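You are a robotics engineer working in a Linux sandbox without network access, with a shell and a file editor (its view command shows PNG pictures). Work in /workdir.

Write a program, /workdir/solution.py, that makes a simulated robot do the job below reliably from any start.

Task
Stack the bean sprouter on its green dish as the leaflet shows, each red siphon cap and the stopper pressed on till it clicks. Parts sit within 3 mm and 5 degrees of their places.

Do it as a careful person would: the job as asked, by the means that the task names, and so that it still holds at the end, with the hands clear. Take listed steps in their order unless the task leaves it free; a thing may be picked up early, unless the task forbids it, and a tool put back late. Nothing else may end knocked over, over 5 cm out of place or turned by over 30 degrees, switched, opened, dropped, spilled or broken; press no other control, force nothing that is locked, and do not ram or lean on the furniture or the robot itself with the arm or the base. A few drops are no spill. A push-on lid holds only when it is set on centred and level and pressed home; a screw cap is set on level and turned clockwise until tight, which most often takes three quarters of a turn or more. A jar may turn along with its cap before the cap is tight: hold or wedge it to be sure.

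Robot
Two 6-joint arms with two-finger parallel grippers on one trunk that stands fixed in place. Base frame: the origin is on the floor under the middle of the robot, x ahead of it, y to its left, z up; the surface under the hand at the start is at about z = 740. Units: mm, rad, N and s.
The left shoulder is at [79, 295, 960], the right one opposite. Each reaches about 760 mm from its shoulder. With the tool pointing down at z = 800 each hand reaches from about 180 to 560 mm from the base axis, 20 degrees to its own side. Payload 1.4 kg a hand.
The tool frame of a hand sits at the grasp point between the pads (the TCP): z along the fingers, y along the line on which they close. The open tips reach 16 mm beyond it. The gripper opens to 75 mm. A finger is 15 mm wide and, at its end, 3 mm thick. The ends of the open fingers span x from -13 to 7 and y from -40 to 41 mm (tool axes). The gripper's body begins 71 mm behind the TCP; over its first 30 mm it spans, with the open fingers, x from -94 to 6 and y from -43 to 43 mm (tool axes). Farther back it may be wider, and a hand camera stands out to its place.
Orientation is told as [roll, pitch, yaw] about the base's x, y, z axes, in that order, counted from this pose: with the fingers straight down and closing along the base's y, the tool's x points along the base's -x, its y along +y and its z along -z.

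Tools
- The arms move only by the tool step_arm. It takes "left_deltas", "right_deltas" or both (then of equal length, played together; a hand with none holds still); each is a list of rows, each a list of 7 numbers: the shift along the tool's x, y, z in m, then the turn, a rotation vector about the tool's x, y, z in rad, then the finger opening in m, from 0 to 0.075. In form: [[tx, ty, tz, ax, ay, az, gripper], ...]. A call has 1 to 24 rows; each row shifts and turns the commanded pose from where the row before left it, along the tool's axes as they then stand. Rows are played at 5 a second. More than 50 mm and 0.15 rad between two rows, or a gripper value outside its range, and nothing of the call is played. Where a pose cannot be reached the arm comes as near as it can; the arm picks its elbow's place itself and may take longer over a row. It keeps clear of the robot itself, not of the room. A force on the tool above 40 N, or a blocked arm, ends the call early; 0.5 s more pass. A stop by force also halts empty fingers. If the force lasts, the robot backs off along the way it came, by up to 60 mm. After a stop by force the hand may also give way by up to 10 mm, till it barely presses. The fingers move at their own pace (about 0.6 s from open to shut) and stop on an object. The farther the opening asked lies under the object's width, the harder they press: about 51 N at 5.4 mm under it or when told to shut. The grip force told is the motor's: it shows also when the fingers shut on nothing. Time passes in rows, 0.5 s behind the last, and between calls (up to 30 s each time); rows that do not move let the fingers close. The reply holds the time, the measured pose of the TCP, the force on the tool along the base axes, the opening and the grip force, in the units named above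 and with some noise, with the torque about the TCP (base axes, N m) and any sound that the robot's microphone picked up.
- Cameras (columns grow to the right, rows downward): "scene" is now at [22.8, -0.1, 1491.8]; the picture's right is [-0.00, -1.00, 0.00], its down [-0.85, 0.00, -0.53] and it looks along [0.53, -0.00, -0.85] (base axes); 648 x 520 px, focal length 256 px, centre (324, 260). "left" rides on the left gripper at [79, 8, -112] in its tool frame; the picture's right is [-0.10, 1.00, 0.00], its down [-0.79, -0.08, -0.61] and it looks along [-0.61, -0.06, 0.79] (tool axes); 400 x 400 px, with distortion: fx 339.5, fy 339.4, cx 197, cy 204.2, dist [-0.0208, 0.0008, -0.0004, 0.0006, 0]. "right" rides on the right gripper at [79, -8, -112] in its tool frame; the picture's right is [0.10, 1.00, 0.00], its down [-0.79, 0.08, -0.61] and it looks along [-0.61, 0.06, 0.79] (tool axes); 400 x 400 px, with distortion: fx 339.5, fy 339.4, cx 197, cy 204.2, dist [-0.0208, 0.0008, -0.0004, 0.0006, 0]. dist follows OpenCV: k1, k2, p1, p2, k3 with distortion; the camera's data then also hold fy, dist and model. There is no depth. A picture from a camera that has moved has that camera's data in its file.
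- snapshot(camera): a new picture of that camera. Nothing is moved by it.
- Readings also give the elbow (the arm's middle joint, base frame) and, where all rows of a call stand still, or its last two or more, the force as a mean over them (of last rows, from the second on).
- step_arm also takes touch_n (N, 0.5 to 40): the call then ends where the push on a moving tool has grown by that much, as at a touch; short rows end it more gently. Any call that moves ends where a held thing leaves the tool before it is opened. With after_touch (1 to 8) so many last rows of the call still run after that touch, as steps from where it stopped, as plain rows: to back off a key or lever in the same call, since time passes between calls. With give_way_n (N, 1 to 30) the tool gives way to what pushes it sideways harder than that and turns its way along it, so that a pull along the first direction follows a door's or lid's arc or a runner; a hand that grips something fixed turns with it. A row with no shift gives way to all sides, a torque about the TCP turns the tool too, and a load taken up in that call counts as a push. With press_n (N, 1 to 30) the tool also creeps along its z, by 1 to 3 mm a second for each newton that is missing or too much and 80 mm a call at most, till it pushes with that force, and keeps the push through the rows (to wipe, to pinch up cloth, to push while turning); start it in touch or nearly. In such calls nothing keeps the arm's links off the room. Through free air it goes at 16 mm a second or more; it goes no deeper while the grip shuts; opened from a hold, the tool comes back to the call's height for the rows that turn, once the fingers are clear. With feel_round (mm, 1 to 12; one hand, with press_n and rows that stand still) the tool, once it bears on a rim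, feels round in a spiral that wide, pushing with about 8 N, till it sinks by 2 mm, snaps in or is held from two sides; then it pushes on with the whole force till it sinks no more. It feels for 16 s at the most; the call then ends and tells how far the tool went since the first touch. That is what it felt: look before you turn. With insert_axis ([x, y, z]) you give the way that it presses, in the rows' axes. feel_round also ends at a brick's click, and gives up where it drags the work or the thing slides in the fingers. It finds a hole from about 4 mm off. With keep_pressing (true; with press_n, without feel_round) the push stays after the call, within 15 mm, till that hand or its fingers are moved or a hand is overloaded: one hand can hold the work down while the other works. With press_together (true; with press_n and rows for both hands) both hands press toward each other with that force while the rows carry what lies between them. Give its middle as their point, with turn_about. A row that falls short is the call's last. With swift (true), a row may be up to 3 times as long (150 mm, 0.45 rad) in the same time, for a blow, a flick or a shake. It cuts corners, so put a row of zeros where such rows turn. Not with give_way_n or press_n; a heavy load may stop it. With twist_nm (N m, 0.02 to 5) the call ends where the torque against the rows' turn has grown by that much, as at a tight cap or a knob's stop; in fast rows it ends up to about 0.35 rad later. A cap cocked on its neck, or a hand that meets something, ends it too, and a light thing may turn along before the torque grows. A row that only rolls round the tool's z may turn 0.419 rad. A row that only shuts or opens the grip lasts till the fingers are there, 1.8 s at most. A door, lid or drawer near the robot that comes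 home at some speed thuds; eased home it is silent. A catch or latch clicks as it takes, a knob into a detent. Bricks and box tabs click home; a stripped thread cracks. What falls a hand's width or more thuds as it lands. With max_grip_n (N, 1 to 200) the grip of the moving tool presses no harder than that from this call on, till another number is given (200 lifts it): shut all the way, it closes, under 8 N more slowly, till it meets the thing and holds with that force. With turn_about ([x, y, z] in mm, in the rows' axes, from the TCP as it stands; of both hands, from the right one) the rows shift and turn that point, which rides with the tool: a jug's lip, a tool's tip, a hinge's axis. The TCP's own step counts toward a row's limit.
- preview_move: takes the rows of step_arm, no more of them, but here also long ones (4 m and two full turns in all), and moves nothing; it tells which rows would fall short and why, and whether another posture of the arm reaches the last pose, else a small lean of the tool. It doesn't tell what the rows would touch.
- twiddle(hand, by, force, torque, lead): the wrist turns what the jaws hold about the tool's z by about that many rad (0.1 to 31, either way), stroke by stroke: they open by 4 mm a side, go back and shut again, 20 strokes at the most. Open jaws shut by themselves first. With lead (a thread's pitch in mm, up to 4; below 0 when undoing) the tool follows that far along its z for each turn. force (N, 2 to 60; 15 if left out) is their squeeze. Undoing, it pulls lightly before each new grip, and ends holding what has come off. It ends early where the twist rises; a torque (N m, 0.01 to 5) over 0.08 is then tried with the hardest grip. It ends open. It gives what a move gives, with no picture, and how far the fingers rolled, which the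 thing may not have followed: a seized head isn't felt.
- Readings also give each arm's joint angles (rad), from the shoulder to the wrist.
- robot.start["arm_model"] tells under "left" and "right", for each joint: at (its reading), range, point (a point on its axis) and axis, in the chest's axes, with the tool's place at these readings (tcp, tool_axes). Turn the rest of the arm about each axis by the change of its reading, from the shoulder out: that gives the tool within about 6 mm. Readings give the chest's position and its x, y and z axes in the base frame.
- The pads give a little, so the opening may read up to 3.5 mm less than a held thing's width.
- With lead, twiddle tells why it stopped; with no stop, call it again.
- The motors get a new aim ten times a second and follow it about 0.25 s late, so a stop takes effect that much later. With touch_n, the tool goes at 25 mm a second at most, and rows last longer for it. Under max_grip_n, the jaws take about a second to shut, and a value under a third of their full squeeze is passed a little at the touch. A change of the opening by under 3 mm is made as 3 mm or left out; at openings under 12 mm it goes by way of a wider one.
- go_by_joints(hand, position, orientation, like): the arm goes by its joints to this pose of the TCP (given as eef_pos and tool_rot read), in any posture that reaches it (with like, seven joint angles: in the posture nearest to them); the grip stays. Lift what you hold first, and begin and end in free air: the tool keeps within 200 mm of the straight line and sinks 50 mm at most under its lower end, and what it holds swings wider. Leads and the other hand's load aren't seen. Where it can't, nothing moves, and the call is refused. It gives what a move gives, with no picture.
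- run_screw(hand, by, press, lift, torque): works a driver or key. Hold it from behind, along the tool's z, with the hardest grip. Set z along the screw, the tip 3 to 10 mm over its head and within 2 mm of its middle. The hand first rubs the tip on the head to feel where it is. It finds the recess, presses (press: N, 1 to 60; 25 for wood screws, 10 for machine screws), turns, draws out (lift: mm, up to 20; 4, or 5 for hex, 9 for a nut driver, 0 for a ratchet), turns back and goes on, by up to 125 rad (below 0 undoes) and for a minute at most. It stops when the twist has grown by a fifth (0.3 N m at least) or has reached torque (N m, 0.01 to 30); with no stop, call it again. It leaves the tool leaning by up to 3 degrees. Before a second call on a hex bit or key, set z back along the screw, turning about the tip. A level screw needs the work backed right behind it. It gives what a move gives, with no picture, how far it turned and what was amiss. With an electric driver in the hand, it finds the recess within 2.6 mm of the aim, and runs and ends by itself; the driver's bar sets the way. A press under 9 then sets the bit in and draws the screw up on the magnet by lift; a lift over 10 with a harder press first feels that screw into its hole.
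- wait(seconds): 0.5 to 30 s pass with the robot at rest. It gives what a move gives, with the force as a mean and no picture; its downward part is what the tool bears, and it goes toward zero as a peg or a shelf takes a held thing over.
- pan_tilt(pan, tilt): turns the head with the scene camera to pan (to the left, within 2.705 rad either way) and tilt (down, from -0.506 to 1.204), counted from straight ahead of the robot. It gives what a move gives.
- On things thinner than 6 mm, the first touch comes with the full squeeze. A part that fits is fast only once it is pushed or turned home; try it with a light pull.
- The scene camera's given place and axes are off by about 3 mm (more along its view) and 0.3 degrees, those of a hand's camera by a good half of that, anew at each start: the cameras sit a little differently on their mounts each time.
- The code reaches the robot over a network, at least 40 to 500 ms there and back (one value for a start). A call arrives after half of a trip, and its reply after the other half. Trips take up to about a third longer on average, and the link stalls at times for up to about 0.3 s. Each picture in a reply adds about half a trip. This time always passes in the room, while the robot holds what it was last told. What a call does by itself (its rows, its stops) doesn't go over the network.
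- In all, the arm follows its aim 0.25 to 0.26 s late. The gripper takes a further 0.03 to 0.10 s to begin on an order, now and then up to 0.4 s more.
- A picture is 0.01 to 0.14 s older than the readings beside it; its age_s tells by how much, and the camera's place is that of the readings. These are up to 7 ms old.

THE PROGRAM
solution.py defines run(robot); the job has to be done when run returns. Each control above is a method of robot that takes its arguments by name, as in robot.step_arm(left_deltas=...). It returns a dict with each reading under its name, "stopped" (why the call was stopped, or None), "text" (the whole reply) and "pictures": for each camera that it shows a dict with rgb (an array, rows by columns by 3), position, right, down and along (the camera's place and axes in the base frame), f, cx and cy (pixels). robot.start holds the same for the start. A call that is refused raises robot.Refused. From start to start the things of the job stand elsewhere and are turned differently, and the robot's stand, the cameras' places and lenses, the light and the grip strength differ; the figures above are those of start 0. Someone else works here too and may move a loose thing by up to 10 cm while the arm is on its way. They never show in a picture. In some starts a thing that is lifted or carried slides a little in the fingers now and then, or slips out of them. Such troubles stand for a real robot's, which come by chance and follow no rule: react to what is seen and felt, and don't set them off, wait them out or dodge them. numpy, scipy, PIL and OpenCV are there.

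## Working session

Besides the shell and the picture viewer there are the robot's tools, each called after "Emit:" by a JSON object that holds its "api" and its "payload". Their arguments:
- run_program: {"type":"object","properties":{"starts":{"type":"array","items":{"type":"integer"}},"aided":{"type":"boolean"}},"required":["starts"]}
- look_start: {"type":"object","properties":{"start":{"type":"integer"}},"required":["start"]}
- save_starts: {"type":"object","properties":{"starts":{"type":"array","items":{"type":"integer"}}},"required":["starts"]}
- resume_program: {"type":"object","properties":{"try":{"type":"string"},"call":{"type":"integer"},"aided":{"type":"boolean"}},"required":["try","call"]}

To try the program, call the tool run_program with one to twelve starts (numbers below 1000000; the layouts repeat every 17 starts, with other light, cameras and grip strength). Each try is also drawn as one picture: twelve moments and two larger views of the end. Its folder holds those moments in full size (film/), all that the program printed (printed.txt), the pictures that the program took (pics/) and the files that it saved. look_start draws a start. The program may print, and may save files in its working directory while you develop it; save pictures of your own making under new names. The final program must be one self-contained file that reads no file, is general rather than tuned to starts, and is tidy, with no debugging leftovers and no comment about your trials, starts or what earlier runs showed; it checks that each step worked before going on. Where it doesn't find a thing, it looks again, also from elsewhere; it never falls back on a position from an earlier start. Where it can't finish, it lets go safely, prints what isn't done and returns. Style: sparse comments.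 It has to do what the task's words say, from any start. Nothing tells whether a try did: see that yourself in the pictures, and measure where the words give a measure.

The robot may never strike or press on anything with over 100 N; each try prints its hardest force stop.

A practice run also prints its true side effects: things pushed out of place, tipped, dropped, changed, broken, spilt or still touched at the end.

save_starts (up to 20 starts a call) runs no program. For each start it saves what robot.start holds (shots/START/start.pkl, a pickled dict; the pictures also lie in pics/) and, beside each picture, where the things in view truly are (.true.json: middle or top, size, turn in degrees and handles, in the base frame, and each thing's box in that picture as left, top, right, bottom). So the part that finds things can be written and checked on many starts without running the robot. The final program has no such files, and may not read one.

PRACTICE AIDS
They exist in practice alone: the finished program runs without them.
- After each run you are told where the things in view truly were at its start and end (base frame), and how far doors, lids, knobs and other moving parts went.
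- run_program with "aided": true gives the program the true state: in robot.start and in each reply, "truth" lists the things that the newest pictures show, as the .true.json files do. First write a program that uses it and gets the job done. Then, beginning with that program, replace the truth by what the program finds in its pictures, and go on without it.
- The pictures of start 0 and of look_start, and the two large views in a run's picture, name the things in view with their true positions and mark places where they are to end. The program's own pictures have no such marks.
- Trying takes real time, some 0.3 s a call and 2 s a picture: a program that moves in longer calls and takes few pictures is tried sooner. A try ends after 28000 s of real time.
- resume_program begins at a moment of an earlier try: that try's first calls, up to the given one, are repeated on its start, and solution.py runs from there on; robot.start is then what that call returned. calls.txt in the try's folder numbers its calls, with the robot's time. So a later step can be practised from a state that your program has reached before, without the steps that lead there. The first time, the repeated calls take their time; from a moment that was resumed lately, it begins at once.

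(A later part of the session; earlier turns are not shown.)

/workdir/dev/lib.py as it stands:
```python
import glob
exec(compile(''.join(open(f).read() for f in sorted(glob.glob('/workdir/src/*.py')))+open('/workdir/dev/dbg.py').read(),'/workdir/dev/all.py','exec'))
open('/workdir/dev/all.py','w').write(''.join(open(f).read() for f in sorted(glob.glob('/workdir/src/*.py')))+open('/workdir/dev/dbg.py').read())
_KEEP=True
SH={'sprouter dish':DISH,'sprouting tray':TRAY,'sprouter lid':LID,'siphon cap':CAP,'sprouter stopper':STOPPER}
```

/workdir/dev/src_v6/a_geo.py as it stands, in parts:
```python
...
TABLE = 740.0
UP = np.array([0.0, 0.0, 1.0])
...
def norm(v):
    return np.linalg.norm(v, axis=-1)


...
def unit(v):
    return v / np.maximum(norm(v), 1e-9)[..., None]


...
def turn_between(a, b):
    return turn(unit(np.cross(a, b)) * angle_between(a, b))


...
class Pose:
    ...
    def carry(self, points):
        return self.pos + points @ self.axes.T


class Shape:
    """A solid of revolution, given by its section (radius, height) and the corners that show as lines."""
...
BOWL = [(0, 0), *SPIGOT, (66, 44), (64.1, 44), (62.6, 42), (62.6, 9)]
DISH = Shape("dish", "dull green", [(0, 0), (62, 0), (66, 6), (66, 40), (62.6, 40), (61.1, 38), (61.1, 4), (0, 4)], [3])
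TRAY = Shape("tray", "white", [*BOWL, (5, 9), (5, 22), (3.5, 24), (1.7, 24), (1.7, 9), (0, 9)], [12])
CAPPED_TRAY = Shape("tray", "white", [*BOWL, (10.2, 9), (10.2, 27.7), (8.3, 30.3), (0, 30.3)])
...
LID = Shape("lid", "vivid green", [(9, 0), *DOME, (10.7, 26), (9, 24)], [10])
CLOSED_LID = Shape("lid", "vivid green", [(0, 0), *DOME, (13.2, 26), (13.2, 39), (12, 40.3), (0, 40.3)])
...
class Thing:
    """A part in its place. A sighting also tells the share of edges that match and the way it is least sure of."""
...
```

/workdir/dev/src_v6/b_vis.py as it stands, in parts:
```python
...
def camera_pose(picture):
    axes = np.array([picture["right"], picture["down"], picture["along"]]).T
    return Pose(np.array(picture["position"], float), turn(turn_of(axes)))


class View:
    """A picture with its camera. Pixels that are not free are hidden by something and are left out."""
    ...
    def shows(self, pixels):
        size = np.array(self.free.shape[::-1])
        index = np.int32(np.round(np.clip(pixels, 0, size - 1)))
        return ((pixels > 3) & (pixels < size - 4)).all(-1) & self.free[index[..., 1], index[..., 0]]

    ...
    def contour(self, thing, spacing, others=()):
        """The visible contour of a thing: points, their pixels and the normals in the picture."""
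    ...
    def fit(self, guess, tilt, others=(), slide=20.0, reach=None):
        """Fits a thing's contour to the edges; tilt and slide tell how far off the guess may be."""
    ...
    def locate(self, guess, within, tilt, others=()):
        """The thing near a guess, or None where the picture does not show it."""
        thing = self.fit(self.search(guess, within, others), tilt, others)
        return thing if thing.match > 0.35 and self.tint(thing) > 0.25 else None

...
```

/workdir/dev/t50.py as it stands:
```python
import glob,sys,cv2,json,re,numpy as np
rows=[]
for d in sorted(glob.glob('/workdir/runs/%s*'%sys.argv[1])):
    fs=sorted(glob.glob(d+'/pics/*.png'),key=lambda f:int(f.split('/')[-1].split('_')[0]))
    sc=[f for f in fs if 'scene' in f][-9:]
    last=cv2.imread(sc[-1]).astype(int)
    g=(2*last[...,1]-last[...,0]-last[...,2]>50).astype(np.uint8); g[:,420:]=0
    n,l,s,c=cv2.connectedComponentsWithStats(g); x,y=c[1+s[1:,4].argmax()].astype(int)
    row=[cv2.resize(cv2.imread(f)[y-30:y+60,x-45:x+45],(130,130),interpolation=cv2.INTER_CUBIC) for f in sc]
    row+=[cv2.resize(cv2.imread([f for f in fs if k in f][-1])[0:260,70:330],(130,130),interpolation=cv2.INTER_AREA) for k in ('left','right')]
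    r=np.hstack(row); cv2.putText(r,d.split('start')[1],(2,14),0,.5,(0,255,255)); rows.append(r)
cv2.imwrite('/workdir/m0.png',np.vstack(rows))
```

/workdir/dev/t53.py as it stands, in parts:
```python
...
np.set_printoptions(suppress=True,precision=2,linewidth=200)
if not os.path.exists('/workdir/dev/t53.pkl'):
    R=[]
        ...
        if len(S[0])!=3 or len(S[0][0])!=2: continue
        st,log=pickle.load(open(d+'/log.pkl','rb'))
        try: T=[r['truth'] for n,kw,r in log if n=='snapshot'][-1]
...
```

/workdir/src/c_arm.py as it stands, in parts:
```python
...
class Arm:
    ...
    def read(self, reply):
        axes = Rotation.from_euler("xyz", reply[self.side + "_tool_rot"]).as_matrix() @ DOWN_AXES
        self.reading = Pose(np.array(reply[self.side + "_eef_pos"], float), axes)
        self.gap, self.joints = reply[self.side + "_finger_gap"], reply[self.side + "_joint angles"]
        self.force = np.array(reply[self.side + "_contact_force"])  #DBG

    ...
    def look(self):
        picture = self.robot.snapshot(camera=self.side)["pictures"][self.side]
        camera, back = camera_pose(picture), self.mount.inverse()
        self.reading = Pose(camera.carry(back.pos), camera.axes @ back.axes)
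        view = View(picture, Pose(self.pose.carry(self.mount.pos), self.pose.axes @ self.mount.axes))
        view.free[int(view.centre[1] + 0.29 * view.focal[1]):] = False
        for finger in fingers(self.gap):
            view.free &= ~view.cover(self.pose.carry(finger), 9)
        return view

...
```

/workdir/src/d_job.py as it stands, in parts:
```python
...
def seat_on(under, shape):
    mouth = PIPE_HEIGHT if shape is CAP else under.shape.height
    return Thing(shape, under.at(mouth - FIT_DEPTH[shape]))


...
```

View /workdir/m0.png

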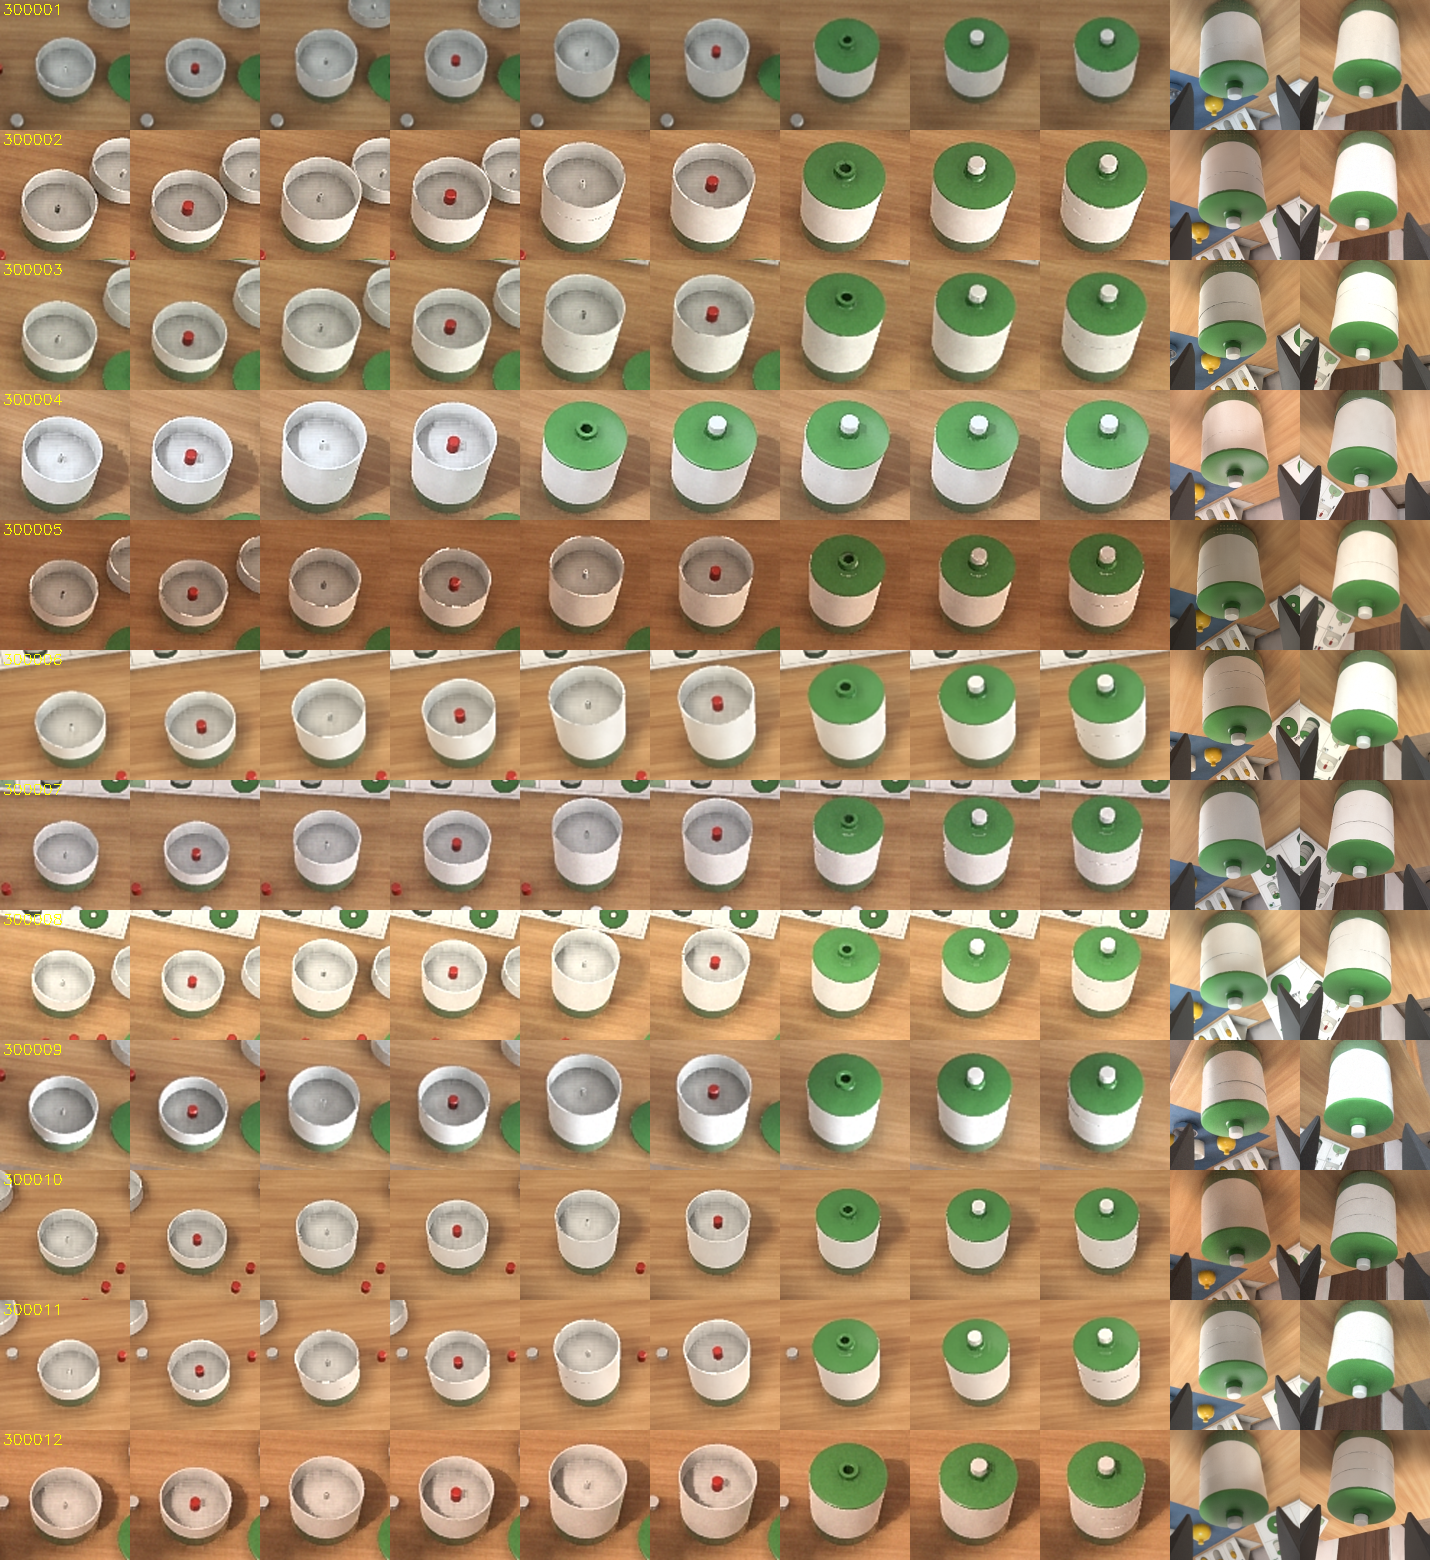

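```bash
cd /workdir; cat runs/044_start300005/pics/464_right.json | tr -d ' \n' | cut -c1-500; echo; cat > dev/t54.py <<'EOF'
import sys,json,glob
exec(open('/workdir/dev/lib.py').read())
np.set_printoptions(suppress=True,precision=1,linewidth=200)
END={300001:[(417,-1),(417,0),(416,0),(416,0),(417,-1)],300002:[(479,9),(479,10),(478,10),(478,9),(480,9)],
300003:[(523,3),(522,3),(521,4),(523,3),(523,2)],300004:[(464,81),(463,82),(463,81),(463,81),(464,80)],
300005:[(453,-21),(452,-20),(452,-20),(452,-20),(453,-18)],300006:[(516,-11),(515,-11),(515,-12),(516,-12),(516,-11)],
300007:[(479,2),(477,2),(477,3),(478,3),(479,4)],300008:[(470,21),(469,22),(468,22),(469,22),(470,22)],
300009:[(426,29),(425,30),(424,30),(424,29),(426,28)],300010:[(455,-3),(454,-3),(455,-2),(455,-2),(455,-1)],
300011:[(460,9),(459,8),(459,8),(460,8),(461,8)],300012:[(410,12),(408,12),(409,12),(410,13),(410,14)]}
def load(f):
    p=json.load(open(f[:-3]+'json')); p['rgb']=cv2.imread(f)[...,::-1]; return View(p,camera_pose(p))
for s,E in END.items():
    d='/workdir/runs/044_start%d'%s; E=np.array(E,float)
    st=[Thing(DISH,np.r_[E[0],TABLE])]
    for sh in (TRAY,TRAY,TRAY,LID): st.append(seat_on(st[-1],sh))
    for t in st[1:4]: t.shape=CAPPED_TRAY
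    st[-1].shape=CLOSED_LID
    A,O=[],[]
    for side in ('left','right'):
        fs=sorted(glob.glob(d+'/pics/*_%s.png'%side),key=lambda f:int(f.split('/')[-1].split('_')[0]))[-2:]
        seen=load(fs[0]).locate(st[-1],45,0.1); seen=load(fs[0]).locate(seen,10,0.05)
        level=turn_between(seen.axis,UP); fr=Pose(st[-1].foot-level@seen.foot,level)
        v=load(fs[1]); v.eye,v.axes=fr.carry(v.eye),fr.axes@v.axes
        feet=np.array([v.fit(t,0.0001,[u for u in st if u is not t],reach=6).foot for t in st])
        A.append(unit(np.cross(UP,feet[1]-v.eye))); O.append((feet-feet[1])@A[-1])
    S=(np.linalg.pinv(A)@O).T[:,:2]
    play=S[2]/max(norm(S[2]),1.2)
    print(s,'prior',(S[1:]+play).round(1).tolist(),'| vs dish',(S[[1,4]]-S[0]).round(1).tolist(),'| true',(E[1:]-E[0]).astype(int).tolist())
EOF
python3 dev/t54.py | head -20
```

```text
{"position":[287.1,-245.4,1063.2],"right":[-0.8213,0.5686,-0.045],"down":[0.1866,0.3424,0.9209],"along":[0.5391,0.7479,-0.3873],"f":339.5,"cx":197.0,"cy":204.2,"fy":339.4,"dist":[-0.0208,0.0008,-0.0004,0.0006,0],"model":"radial","age_s":0.029}

300001 prior [[-0.5, 0.1], [-1.1, 0.2], [-0.7, 0.1], [0.4, -0.4]] | vs dish [[0.1, -0.0], [0.9, -0.5]] | true [[0, 1], [-1, 1], [-1, 1], [0, 0]]
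300002 prior [[-0.6, -0.5], [-1.3, -1.1], [-0.9, -1.7], [0.3, -2.5]] | vs dish [[0.1, 0.0], [0.9, -2.0]] | true [[0, 1], [-1, 1], [-1, 0], [1, 0]]
300003 prior [[-0.5, 0.4], [-1.1, 0.8], [0.1, -0.1], [0.7, -0.8]] | vs dish [[0.2, -0.1], [1.3, -1.2]] | true [[-1, 0], [-2, 1], [0, 0], [0, -1]]
300004 prior [[-0.3, -0.3], [-0.6, -0.7], [-0.2, -1.1], [0.5, -2.4]] | vs dish [[0.3, -0.2], [1.0, -2.2]] | true [[-1, 1], [-1, 0], [-1, 0], [0, -1]]
300005 prior [[-0.3, -0.0], [-0.7, -0.0], [-0.1, 0.4], [0.4, 1.6]] | vs dish [[-0.1, -0.2], [0.6, 1.5]] | true [[-1, 1], [-1, 1], [-1, 1], [0, 3]]
300006 prior [[-0.2, -0.7], [-0.4, -1.5], [0.4, -1.4], [0.8, -0.5]] | vs dish [[0.1, -0.1], [1.1, 0.1]] | true [[-1, 0], [-1, -1], [0, -1], [0, 0]]
300007 prior [[0.0, 0.2], [0.1, 0.4], [0.9, 1.0], [1.3, 1.6]] | vs dish [[-0.5, -0.9], [0.7, 0.6]] | true [[-2, 0], [-2, 1], [-1, 1], [0, 2]]
300008 prior [[-0.6, 0.3], [-1.3, 0.6], [-0.2, -0.1], [0.5, -0.2]] | vs dish [[0.1, -0.1], [1.2, -0.6]] | true [[-1, 1], [-2, 1], [-1, 1], [0, 1]]
300009 prior [[-0.5, 0.5], [-1.1, 1.1], [-0.7, -0.4], [0.2, -1.2]] | vs dish [[-0.0, 0.1], [0.7, -1.6]] | true [[-1, 1], [-2, 1], [-2, 0], [0, -1]]
300010 prior [[0.2, 0.7], [0.5, 1.5], [1.1, 2.2], [0.3, 2.7]] | vs dish [[0.1, 0.1], [0.2, 2.1]] | true [[-1, 0], [0, 1], [0, 1], [0, 2]]
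300011 prior [[0.1, -0.4], [0.2, -1.0], [1.3, -0.9], [2.1, -0.3]] | vs dish [[0.0, -0.1], [2.0, 0.1]] | true [[-1, -1], [-1, -1], [0, -1], [1, -1]]
300012 prior [[0.3, 0.4], [0.8, 0.9], [1.1, 1.8], [1.2, 2.4]] | vs dish [[0.1, -0.0], [0.9, 2.0]] | true [[-2, 0], [-1, 0], [0, 1], [0, 2]]
```

```bash
cd /workdir; cat > dev/t55.py <<'EOF'
import sys,json,glob,pickle,os
src=open('/workdir/dev/t54.py').read()
exec(src[:src.index('for s,E in END')])
if not os.path.exists('/workdir/dev/t55.pkl'):
    R={'/workdir/runs/044_start%d'%s:np.array(E,float) for s,E in END.items()}
    for name,_,_ in pickle.load(open('/workdir/dev/t53.pkl','rb'))+[(os.path.basename(d),0,0) for d in glob.glob('/workdir/runs/043*')]:
        d='/workdir/runs/'+name
        st,log=pickle.load(open(d+'/log.pkl','rb'))
        T=[r['truth'] for n,kw,r in log if n=='snapshot'][-1]
        ts=sorted([t for t in T if t['name'].startswith('sprout') and 'stopper' not in t['name']],key=lambda t:t['centre'][2])
        if len(ts)==5: R[d]=np.array([t['centre'][:2] for t in ts])
    pickle.dump(R,open('/workdir/dev/t55.pkl','wb'))
R=pickle.load(open('/workdir/dev/t55.pkl','rb'))
BASE=Shape("dish","dull green",[(0,0),(62,0),(66,6),(66,38),(0,38)])
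def one(item):
    d,E=item
    st=[Thing(DISH,np.r_[E[0],TABLE])]
    for sh in (TRAY,TRAY,TRAY,LID): st.append(seat_on(st[-1],sh))
    for t in st[1:4]: t.shape=CAPPED_TRAY
    st[-1].shape=CLOSED_LID; st[0].shape=BASE
    A,O,M=[],[],[]
    for side in ('left','right'):
        fs=sorted(glob.glob(d+'/pics/*_%s.png'%side),key=lambda f:int(f.split('/')[-1].split('_')[0]))[-2:]
        seen=load(fs[0]).locate(st[-1],45,0.1); seen=seen and load(fs[0]).locate(seen,10,0.05)
        if not seen: return None
        level=turn_between(seen.axis,UP); fr=Pose(st[-1].foot-level@seen.foot,level)
        v=load(fs[1]); v.eye,v.axes=fr.carry(v.eye),fr.axes@v.axes
        F=[v.fit(t,0.0001,[u for u in st if u is not t],reach=6) for t in st]
        feet=np.array([f.foot for f in F]); M.append((F[0].match,v.shows(v.contour(F[0],3,st[1:])[1]).sum()))
        A.append(unit(np.cross(UP,feet[1]-v.eye))); O.append((feet-feet[1])@A[-1])
    return d,(np.linalg.pinv(A)@O).T[:,:2],E,np.array(M),np.array(A),np.array(O)
from multiprocessing import Pool
with Pool(4) as p: out=[o for o in p.map(one,R.items()) if o]
pickle.dump(out,open('/workdir/dev/t55b.pkl','wb'))
S=np.array([o[1] for o in out]); E=np.array([o[2] for o in out]); M=np.array([o[3] for o in out])
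print(len(out),'match',M[...,0].mean(0),'points',M[...,1].mean(0))
np.set_printoptions(precision=2)
for a in (0,1):
  for k in range(a+1,5):
    e=(S[:,k]-S[:,a])-(E[:,k]-E[:,a]); print(k,'vs',a,'mean',e.mean(0),'std',e.std(0),'rms',np.sqrt((e**2).sum(1).mean()).round(2),'max',np.sort(norm(e))[-4:])
EOF
python3 dev/t55.py 2>&1 | tail -12
```

```text
74 match [0.8 0.8] points [54.6 53.5]
1 vs 0 mean [ 0.37 -0.13] std [0.79 0.95] rms 1.3 max [2.37 2.54 2.6  3.05]
2 vs 0 mean [ 0.41 -0.21] std [0.82 0.98] rms 1.36 max [2.5  2.53 2.78 3.28]
3 vs 0 mean [ 0.38 -0.24] std [0.79 1.1 ] rms 1.43 max [2.79 2.83 2.93 3.04]
4 vs 0 mean [ 0.26 -0.32] std [0.79 1.14] rms 1.44 max [2.74 2.96 3.12 3.48]
2 vs 1 mean [ 0.04 -0.07] std [0.44 0.45] rms 0.63 max [0.94 1.01 1.05 1.09]
3 vs 1 mean [ 0.01 -0.11] std [0.46 0.58] rms 0.75 max [1.3  1.4  1.42 1.85]
4 vs 1 mean [-0.11 -0.18] std [0.46 0.56] rms 0.75 max [1.2  1.2  1.21 2.66]
```

Emit:
{"api": "run_program", "payload": {"starts": [300013,300014,300015,300016,300017,411018,411019,411020,411021,411022,411023,411024]}}

```text
start 300013: the program ran to its end; ended at 838 s after 483 calls; force stops 0; side effects: none; picture: runs/045_start300013/film.png
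truly, at the start (base frame, mm): sprouter dish middle [510.0, 20.0, 760.0], turned -90.0 degrees; sprouting tray middle [376.0, 226.0, 762.0], turned -88.0 degrees; sprouting tray middle [570.0, 205.0, 762.0], turned -90.0 degrees; sprouting tray middle [626.0, -164.0, 762.0], turned 111.0 degrees; sprouter lid middle [383.0, -254.0, 753.0], turned 174.0 degrees; siphon cap middle [588.0, 326.0, 751.0], turned -147.0 degrees; siphon cap middle [409.0, 66.0, 751.0], turned 120.0 degrees; siphon cap middle [665.0, 63.0, 751.0], turned -84.0 degrees; sprouter stopper middle [409.0, -63.0, 752.0], turned 47.0 degrees; squeezer strainer middle [390.0, -400.0, 754.0], turned -90.0 degrees; squeezer cover middle [580.0, -410.0, 777.0], turned -90.0 degrees; lemon cone middle [360.0, -510.0, 765.0], turned -90.0 degrees; squeezer jug middle [480.0, -520.0, 774.0], turned -90.0 degrees
truly, at the end (base frame, mm): sprouter dish middle [434.0, -48.0, 760.0], turned -112.0 degrees; sprouting tray middle [433.0, -48.0, 795.0], turned -107.0 degrees; sprouting tray middle [432.0, -47.0, 832.0], turned -123.0 degrees; sprouting tray middle [433.0, -48.0, 869.0], turned 143.0 degrees; sprouter lid middle [434.0, -49.0, 897.0], turned -160.0 degrees; sprouter stopper middle [434.0, -49.0, 912.0], turned 60.0 degrees; lemon cone middle [360.0, -510.0, 765.0], turned -90.0 degrees; squeezer strainer middle [390.0, -400.0, 754.0], turned -90.0 degrees; lime cone middle [360.0, -600.0, 757.0], turned -90.0 degrees; squeezer jug middle [480.0, -520.0, 774.0], turned -90.0 degrees; squeezer cover middle [580.0, -410.0, 777.0], turned -90.0 degrees

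start 300014: the program ran to its end; ended at 842 s after 472 calls; force stops 0; side effects: none; picture: runs/045_start300014/film.png
truly, at the start (base frame, mm): sprouter dish middle [541.0, -96.0, 760.0], turned -176.0 degrees; sprouting tray middle [438.0, 152.0, 762.0], turned 179.0 degrees; sprouting tray middle [621.0, 137.0, 762.0], turned 96.0 degrees; sprouting tray middle [658.0, -318.0, 762.0], turned -60.0 degrees; sprouter lid middle [452.0, -349.0, 753.0], turned 102.0 degrees; siphon cap middle [405.0, -171.0, 751.0], turned 78.0 degrees; siphon cap middle [403.0, 4.0, 751.0], turned -105.0 degrees; siphon cap middle [490.0, 41.0, 751.0], turned -60.0 degrees; sprouter stopper middle [435.0, -72.0, 752.0], turned -93.0 degrees; squeezer strainer middle [440.0, -500.0, 754.0], turned -90.0 degrees; lemon cone middle [410.0, -610.0, 765.0], turned -90.0 degrees
truly, at the end (base frame, mm): sprouter dish middle [446.0, -16.0, 760.0], turned -163.0 degrees; sprouting tray middle [445.0, -16.0, 795.0], turned 172.0 degrees; sprouting tray middle [444.0, -16.0, 832.0], turned 62.0 degrees; sprouting tray middle [445.0, -15.0, 869.0], turned -10.0 degrees; sprouter lid middle [446.0, -15.0, 897.0], turned 146.0 degrees; sprouter stopper middle [446.0, -15.0, 912.0], turned -44.0 degrees; lemon cone middle [410.0, -610.0, 765.0], turned -90.0 degrees; squeezer strainer middle [440.0, -500.0, 754.0], turned -90.0 degrees; lime cone middle [410.0, -700.0, 757.0], turned -90.0 degrees; squeezer jug middle [530.0, -620.0, 774.0], turned -90.0 degrees; squeezer cover middle [630.0, -510.0, 777.0], turned -90.0 degrees

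start 300015: the program ran to its end; ended at 786 s after 469 calls; force stops 0; side effects: none; picture: runs/045_start300015/film.png
truly, at the start (base frame, mm): sprouter dish middle [517.0, 22.0, 760.0], turned -91.0 degrees; sprouting tray middle [375.0, 214.0, 762.0], turned -41.0 degrees; sprouting tray middle [627.0, 220.0, 762.0], turned -29.0 degrees; sprouting tray middle [616.0, -273.0, 762.0], turned -169.0 degrees; sprouter lid middle [409.0, -223.0, 753.0], turned 175.0 degrees; siphon cap middle [556.0, -148.0, 751.0], turned 48.0 degrees; siphon cap middle [392.0, -2.0, 751.0], turned -144.0 degrees; siphon cap middle [604.0, -99.0, 751.0], turned 70.0 degrees; sprouter stopper middle [501.0, 144.0, 752.0], turned 105.0 degrees; lemon cone middle [360.0, -510.0, 765.0], turned -90.0 degrees; squeezer strainer middle [390.0, -400.0, 754.0], turned -90.0 degrees; lime cone middle [360.0, -600.0, 757.0], turned -90.0 degrees; squeezer jug middle [480.0, -520.0, 774.0], turned -90.0 degrees; squeezer cover middle [580.0, -410.0, 777.0], turned -90.0 degrees
truly, at the end (base frame, mm): sprouter dish middle [419.0, 19.0, 760.0], turned -100.0 degrees; sprouting tray middle [418.0, 18.0, 795.0], turned -53.0 degrees; sprouting tray middle [419.0, 19.0, 832.0], turned -71.0 degrees; sprouting tray middle [419.0, 19.0, 869.0], turned -66.0 degrees; sprouter lid middle [419.0, 18.0, 897.0], turned -156.0 degrees; sprouter stopper middle [419.0, 18.0, 912.0], turned 86.0 degrees; lemon cone middle [360.0, -510.0, 765.0], turned -90.0 degrees; lime cone middle [360.0, -600.0, 757.0], turned -90.0 degrees; squeezer strainer middle [390.0, -400.0, 754.0], turned -90.0 degrees; squeezer jug middle [480.0, -520.0, 774.0], turned -90.0 degrees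; squeezer cover middle [580.0, -410.0, 777.0], turned -90.0 degrees

start 300016: the program ran to its end; ended at 886 s after 461 calls; force stops 0; side effects: none; picture: runs/045_start300016/film.png
truly, at the start (base frame, mm): sprouter dish middle [596.0, 84.0, 760.0], turned -179.0 degrees; sprouting tray middle [404.0, 274.0, 762.0], turned -109.0 degrees; sprouting tray middle [645.0, 252.0, 762.0], turned 70.0 degrees; sprouting tray middle [594.0, -196.0, 762.0], turned 13.0 degrees; sprouter lid middle [401.0, -212.0, 753.0], turned 124.0 degrees; siphon cap middle [436.0, 153.0, 751.0], turned -67.0 degrees; siphon cap middle [364.0, 121.0, 751.0], turned 53.0 degrees; siphon cap middle [503.0, -50.0, 751.0], turned 4.0 degrees; sprouter stopper middle [456.0, 87.0, 752.0], turned 174.0 degrees; squeezer strainer middle [390.0, -400.0, 754.0], turned -90.0 degrees
truly, at the end (base frame, mm): sprouter dish middle [438.0, -46.0, 760.0], turned 146.0 degrees; sprouting tray middle [437.0, -45.0, 795.0], turned -139.0 degrees; sprouting tray middle [438.0, -45.0, 869.0], turned -1.0 degrees; sprouting tray middle [437.0, -45.0, 832.0], turned 45.0 degrees; sprouter lid middle [439.0, -45.0, 897.0], turned 130.0 degrees; sprouter stopper middle [439.0, -45.0, 912.0], turned 139.0 degrees; lemon cone middle [360.0, -510.0, 765.0], turned -90.0 degrees; lime cone middle [360.0, -600.0, 757.0], turned -90.0 degrees; squeezer strainer middle [390.0, -400.0, 754.0], turned -90.0 degrees; squeezer jug middle [480.0, -520.0, 774.0], turned -90.0 degrees; squeezer cover middle [580.0, -410.0, 777.0], turned -90.0 degrees
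Setback: the siphon cap is not where it was
Setback: the right arm stopped: the lid has slipped out

start 300017: the program ran to its end; ended at 798 s after 445 calls; force stops 0; side effects: none; picture: runs/045_start300017/film.png
truly, at the start (base frame, mm): sprouter dish middle [540.0, -38.0, 760.0], turned 81.0 degrees; sprouting tray middle [310.0, 171.0, 762.0], turned -78.0 degrees; sprouting tray middle [530.0, 203.0, 762.0], turned 81.0 degrees; sprouting tray middle [579.0, -238.0, 762.0], turned 16.0 degrees; sprouter lid middle [342.0, -198.0, 753.0], turned -84.0 degrees; siphon cap middle [339.0, -89.0, 751.0], turned -102.0 degrees; siphon cap middle [332.0, 57.0, 751.0], turned 108.0 degrees; siphon cap middle [355.0, -308.0, 751.0], turned -38.0 degrees; sprouter stopper middle [386.0, -53.0, 752.0], turned -134.0 degrees; squeezer strainer middle [340.0, -450.0, 754.0], turned -90.0 degrees; squeezer cover middle [530.0, -460.0, 777.0], turned -90.0 degrees
truly, at the end (base frame, mm): sprouter dish middle [459.0, 45.0, 760.0], turned 93.0 degrees; sprouting tray middle [458.0, 45.0, 795.0], turned -72.0 degrees; sprouting tray middle [458.0, 45.0, 832.0], turned 70.0 degrees; sprouting tray middle [459.0, 45.0, 869.0], turned 45.0 degrees; sprouter lid middle [458.0, 44.0, 897.0], turned -63.0 degrees; sprouter stopper middle [458.0, 44.0, 912.0], turned -140.0 degrees; lemon cone middle [310.0, -560.0, 765.0], turned -90.0 degrees; squeezer strainer middle [340.0, -450.0, 754.0], turned -90.0 degrees; lime cone middle [310.0, -650.0, 757.0], turned -90.0 degrees; squeezer jug middle [430.0, -570.0, 774.0], turned -90.0 degrees; squeezer cover middle [530.0, -460.0, 777.0], turned -90.0 degrees
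Setback: the dish is not where it was

start 411018: the program ran to its end; ended at 907 s after 459 calls; force stops 0; side effects: none; picture: runs/045_start411018/film.png
truly, at the start (base frame, mm): sprouter dish middle [489.0, 106.0, 760.0], turned -76.0 degrees; sprouting tray middle [323.0, 291.0, 762.0], turned 85.0 degrees; sprouting tray middle [553.0, 305.0, 762.0], turned 72.0 degrees; sprouting tray middle [546.0, -150.0, 762.0], turned 92.0 degrees; sprouter lid middle [354.0, -188.0, 753.0], turned -68.0 degrees; siphon cap middle [486.0, -4.0, 751.0], turned -173.0 degrees; siphon cap middle [412.0, -44.0, 751.0], turned 140.0 degrees; siphon cap middle [356.0, -23.0, 751.0], turned -114.0 degrees; sprouter stopper middle [276.0, -68.0, 752.0], turned 7.0 degrees; squeezer strainer middle [340.0, -350.0, 754.0], turned -90.0 degrees; squeezer cover middle [530.0, -360.0, 777.0], turned -90.0 degrees
truly, at the end (base frame, mm): sprouter dish middle [473.0, 11.0, 760.0], turned -79.0 degrees; sprouting tray middle [472.0, 11.0, 795.0], turned 63.0 degrees; sprouting tray middle [471.0, 11.0, 832.0], turned 46.0 degrees; sprouting tray middle [472.0, 12.0, 869.0], turned 105.0 degrees; sprouter lid middle [473.0, 11.0, 897.0], turned -40.0 degrees; sprouter stopper middle [473.0, 11.0, 912.0], turned 33.0 degrees; lemon cone middle [310.0, -460.0, 765.0], turned -90.0 degrees; lime cone middle [310.0, -550.0, 757.0], turned -90.0 degrees; squeezer strainer middle [340.0, -350.0, 754.0], turned -90.0 degrees; squeezer jug middle [430.0, -470.0, 774.0], turned -90.0 degrees; squeezer cover middle [530.0, -360.0, 777.0], turned -90.0 degrees

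start 411019: the program ran to its end; ended at 853 s after 478 calls; force stops 0; side effects: none; picture: runs/045_start411019/film.png
truly, at the start (base frame, mm): sprouter dish middle [606.0, 71.0, 760.0], turned 157.0 degrees; sprouting tray middle [407.0, 368.0, 762.0], turned 171.0 degrees; sprouting tray middle [644.0, 333.0, 762.0], turned 136.0 degrees; sprouting tray middle [651.0, -122.0, 762.0], turned -107.0 degrees; sprouter lid middle [438.0, -135.0, 753.0], turned 82.0 degrees; siphon cap middle [522.0, 428.0, 751.0], turned -168.0 degrees; siphon cap middle [468.0, 108.0, 751.0], turned -65.0 degrees; siphon cap middle [424.0, 109.0, 751.0], turned 37.0 degrees; sprouter stopper middle [378.0, 19.0, 752.0], turned 142.0 degrees; squeezer strainer middle [440.0, -300.0, 754.0], turned -90.0 degrees; lemon cone middle [410.0, -410.0, 765.0], turned -90.0 degrees
truly, at the end (base frame, mm): sprouter dish middle [431.0, 33.0, 760.0], turned 131.0 degrees; sprouting tray middle [430.0, 33.0, 795.0], turned 135.0 degrees; sprouting tray middle [429.0, 33.0, 832.0], turned 66.0 degrees; sprouting tray middle [430.0, 33.0, 869.0], turned -79.0 degrees; sprouter lid middle [432.0, 33.0, 897.0], turned 100.0 degrees; sprouter stopper middle [432.0, 33.0, 912.0], turned 137.0 degrees; lemon cone middle [410.0, -410.0, 765.0], turned -90.0 degrees; lime cone middle [410.0, -500.0, 757.0], turned -90.0 degrees; squeezer strainer middle [440.0, -300.0, 754.0], turned -90.0 degrees; squeezer jug middle [530.0, -420.0, 774.0], turned -90.0 degrees

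start 411020: the program ran to its end; ended at 978 s after 480 calls; force stops 0; side effects: none; picture: runs/045_start411020/film.png
truly, at the start (base frame, mm): sprouter dish middle [577.0, -44.0, 760.0], turned 87.0 degrees; sprouting tray middle [423.0, 158.0, 762.0], turned -65.0 degrees; sprouting tray middle [617.0, 203.0, 762.0], turned 96.0 degrees; sprouting tray middle [642.0, -232.0, 762.0], turned 8.0 degrees; sprouter lid middle [383.0, -271.0, 753.0], turned -155.0 degrees; siphon cap middle [393.0, -58.0, 751.0], turned 103.0 degrees; siphon cap middle [319.0, -41.0, 751.0], turned -16.0 degrees; siphon cap middle [400.0, 22.0, 751.0], turned 48.0 degrees; sprouter stopper middle [533.0, -227.0, 752.0], turned -67.0 degrees; squeezer strainer middle [390.0, -450.0, 754.0], turned -90.0 degrees; squeezer cover middle [580.0, -460.0, 777.0], turned -90.0 degrees; lemon cone middle [360.0, -560.0, 765.0], turned -90.0 degrees; squeezer jug middle [480.0, -570.0, 774.0], turned -90.0 degrees
truly, at the end (base frame, mm): sprouter dish middle [444.0, -14.0, 760.0], turned 112.0 degrees; sprouting tray middle [444.0, -14.0, 795.0], turned -75.0 degrees; sprouting tray middle [444.0, -15.0, 832.0], turned 42.0 degrees; sprouting tray middle [444.0, -15.0, 869.0], turned 67.0 degrees; sprouter lid middle [444.0, -14.0, 897.0], turned -127.0 degrees; sprouter stopper middle [444.0, -14.0, 912.0], turned -38.0 degrees; lemon cone middle [360.0, -560.0, 765.0], turned -90.0 degrees; squeezer strainer middle [390.0, -450.0, 754.0], turned -90.0 degrees; lime cone middle [360.0, -650.0, 757.0], turned -90.0 degrees; squeezer jug middle [480.0, -570.0, 774.0], turned -90.0 degrees; squeezer cover middle [580.0, -460.0, 777.0], turned -90.0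 degrees

start 411021: the program ran to its end; ended at 987 s after 448 calls; force stops 0; side effects: none; picture: runs/045_start411021/film.png
truly, at the start (base frame, mm): sprouter dish middle [625.0, 6.0, 760.0], turned -6.0 degrees; sprouting tray middle [455.0, 205.0, 762.0], turned -137.0 degrees; sprouting tray middle [670.0, 194.0, 762.0], turned 77.0 degrees; sprouting tray middle [662.0, -285.0, 762.0], turned -43.0 degrees; sprouter lid middle [462.0, -306.0, 753.0], turned -17.0 degrees; siphon cap middle [467.0, -192.0, 751.0], turned -169.0 degrees; siphon cap middle [403.0, -137.0, 751.0], turned 124.0 degrees; siphon cap middle [510.0, -117.0, 751.0], turned 154.0 degrees; sprouter stopper middle [469.0, 40.0, 752.0], turned 61.0 degrees; lemon cone middle [410.0, -560.0, 765.0], turned -90.0 degrees; squeezer strainer middle [440.0, -450.0, 754.0], turned -90.0 degrees; lime cone middle [410.0, -650.0, 757.0], turned -90.0 degrees; squeezer jug middle [530.0, -570.0, 774.0], turned -90.0 degrees; squeezer cover middle [630.0, -460.0, 777.0], turned -90.0 degrees
truly, at the end (base frame, mm): sprouter dish middle [484.0, 21.0, 760.0], turned 30.0 degrees; sprouting tray middle [482.0, 20.0, 795.0], turned -148.0 degrees; sprouting tray middle [483.0, 21.0, 869.0], turned 49.0 degrees; sprouting tray middle [481.0, 20.0, 832.0], turned 14.0 degrees; sprouter lid middle [484.0, 21.0, 897.0], turned 20.0 degrees; sprouter stopper middle [484.0, 21.0, 912.0], turned 74.0 degrees; lemon cone middle [410.0, -560.0, 765.0], turned -90.0 degrees; squeezer strainer middle [440.0, -450.0, 754.0], turned -90.0 degrees; lime cone middle [410.0, -650.0, 757.0], turned -90.0 degrees; squeezer jug middle [530.0, -570.0, 774.0], turned -90.0 degrees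; squeezer cover middle [630.0, -460.0, 777.0], turned -90.0 degrees

start 411022: the program ran to its end; ended at 948 s after 438 calls; force stops 0; side effects: none; picture: runs/045_start411022/film.png
truly, at the start (base frame, mm): sprouter dish middle [481.0, 45.0, 760.0], turned -91.0 degrees; sprouting tray middle [375.0, 243.0, 762.0], turned -87.0 degrees; sprouting tray middle [563.0, 257.0, 762.0], turned -71.0 degrees; sprouting tray middle [574.0, -180.0, 762.0], turned -177.0 degrees; sprouter lid middle [368.0, -157.0, 753.0], turned -161.0 degrees; siphon cap middle [268.0, 27.0, 751.0], turned 149.0 degrees; siphon cap middle [619.0, 96.0, 751.0], turned -31.0 degrees; siphon cap middle [316.0, 139.0, 751.0], turned 77.0 degrees; sprouter stopper middle [586.0, -18.0, 752.0], turned 117.0 degrees; squeezer strainer middle [340.0, -350.0, 754.0], turned -90.0 degrees; squeezer cover middle [530.0, -360.0, 777.0], turned -90.0 degrees; lemon cone middle [310.0, -460.0, 765.0], turned -90.0 degrees; squeezer jug middle [430.0, -470.0, 774.0], turned -90.0 degrees
truly, at the end (base frame, mm): sprouter dish middle [400.0, 9.0, 760.0], turned -90.0 degrees; sprouting tray middle [398.0, 9.0, 795.0], turned -107.0 degrees; sprouting tray middle [398.0, 9.0, 832.0], turned -95.0 degrees; sprouting tray middle [399.0, 8.0, 869.0], turned -138.0 degrees; sprouter lid middle [400.0, 8.0, 897.0], turned -135.0 degrees; sprouter stopper middle [400.0, 8.0, 912.0], turned 89.0 degrees; lemon cone middle [310.0, -460.0, 765.0], turned -90.0 degrees; lime cone middle [310.0, -550.0, 757.0], turned -90.0 degrees; squeezer jug middle [430.0, -470.0, 774.0], turned -90.0 degrees; squeezer strainer middle [340.0, -350.0, 754.0], turned -90.0 degrees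; squeezer cover middle [530.0, -360.0, 777.0], turned -90.0 degrees
Setback: the stopper is not where it was

start 411023: the program ran to its end; ended at 935 s after 466 calls; force stops 0; side effects: none; picture: runs/045_start411023/film.png
truly, at the start (base frame, mm): sprouter dish middle [510.0, 20.0, 760.0], turned -90.0 degrees; sprouting tray middle [376.0, 226.0, 762.0], turned -88.0 degrees; sprouting tray middle [570.0, 205.0, 762.0], turned -90.0 degrees; sprouting tray middle [626.0, -164.0, 762.0], turned 111.0 degrees; sprouter lid middle [383.0, -254.0, 753.0], turned 174.0 degrees; siphon cap middle [588.0, 326.0, 751.0], turned -147.0 degrees; siphon cap middle [409.0, 66.0, 751.0], turned 120.0 degrees; siphon cap middle [665.0, 63.0, 751.0], turned -84.0 degrees; sprouter stopper middle [409.0, -63.0, 752.0], turned 47.0 degrees; squeezer strainer middle [390.0, -400.0, 754.0], turned -90.0 degrees; squeezer cover middle [580.0, -410.0, 777.0], turned -90.0 degrees; lemon cone middle [360.0, -510.0, 765.0], turned -90.0 degrees
truly, at the end (base frame, mm): sprouter dish middle [451.0, -44.0, 760.0], turned -105.0 degrees; sprouting tray middle [450.0, -43.0, 795.0], turned -109.0 degrees; sprouting tray middle [449.0, -43.0, 832.0], turned -115.0 degrees; sprouting tray middle [449.0, -43.0, 869.0], turned 141.0 degrees; sprouter lid middle [450.0, -43.0, 897.0], turned -160.0 degrees; sprouter stopper middle [450.0, -43.0, 912.0], turned 63.0 degrees; lemon cone middle [360.0, -510.0, 765.0], turned -90.0 degrees; squeezer strainer middle [390.0, -400.0, 754.0], turned -90.0 degrees; lime cone middle [360.0, -600.0, 757.0], turned -90.0 degrees; squeezer jug middle [480.0, -520.0, 774.0], turned -90.0 degrees; squeezer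 cover middle [580.0, -410.0, 777.0], turned -90.0 degrees

start 411024: the program ran to its end; ended at 956 s after 472 calls; force stops 0; side effects: none; picture: runs/045_start411024/film.png
truly, at the start (base frame, mm): sprouter dish middle [541.0, -96.0, 760.0], turned -176.0 degrees; sprouting tray middle [438.0, 152.0, 762.0], turned 179.0 degrees; sprouting tray middle [621.0, 137.0, 762.0], turned 96.0 degrees; sprouting tray middle [658.0, -318.0, 762.0], turned -60.0 degrees; sprouter lid middle [452.0, -349.0, 753.0], turned 102.0 degrees; siphon cap middle [405.0, -171.0, 751.0], turned 78.0 degrees; siphon cap middle [403.0, 4.0, 751.0], turned -105.0 degrees; siphon cap middle [490.0, 41.0, 751.0], turned -60.0 degrees; sprouter stopper middle [435.0, -72.0, 752.0], turned -93.0 degrees; squeezer strainer middle [440.0, -500.0, 754.0], turned -90.0 degrees
truly, at the end (base frame, mm): sprouter dish middle [447.0, -14.0, 760.0], turned -159.0 degrees; sprouting tray middle [446.0, -14.0, 795.0], turned 171.0 degrees; sprouting tray middle [445.0, -14.0, 832.0], turned 50.0 degrees; sprouting tray middle [446.0, -13.0, 869.0], turned -6.0 degrees; sprouter lid middle [447.0, -13.0, 897.0], turned 146.0 degrees; sprouter stopper middle [447.0, -13.0, 912.0], turned -59.0 degrees; lemon cone middle [410.0, -610.0, 765.0], turned -90.0 degrees; squeezer strainer middle [440.0, -500.0, 754.0], turned -90.0 degrees; lime cone middle [410.0, -700.0, 757.0], turned -90.0 degrees; squeezer jug middle [530.0, -620.0, 774.0], turned -90.0 degrees; squeezer cover middle [630.0, -510.0, 777.0], turned -90.0 degrees
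```

```bash
cd /workdir; python3 - <<'EOF' | head
src=open('/workdir/dev/t54.py').read()
a=src.index('END={'); b=src.index('def load')
exec(src[:a]+"END={411021:[(484,21),(482,20),(481,20),(483,21),(484,21)]}\n"+src[b:].replace("'prior',(S[1:]+play).round(1).tolist(),'| vs dish',(S[[1,4]]-S[0]).round(1).tolist()","'vs tray 1',S[2:].round(1).tolist()"))
import pickle,collections
R=pickle.load(open('/workdir/dev/t55.pkl','rb'))
D=np.vstack([np.diff(E,axis=0) for E in R.values()])
print(len(D),sorted(collections.Counter(tuple(sorted(abs(d).astype(int).tolist())) for d in D).items()))
for k in range(4):
    d=np.array([E[k+1]-E[k] for E in R.values()]); print('level',k+1,'rms offset without rounding noise',np.sqrt((d**2).sum(1).mean()-1/3).round(2))
EOF
python3 dev/t50.py 045
```

```text
Traceback (most recent call last):
  File "<stdin>", line 3, in <module>
  File "<string>", line 16, in <module>
IndexError: list index out of range
```

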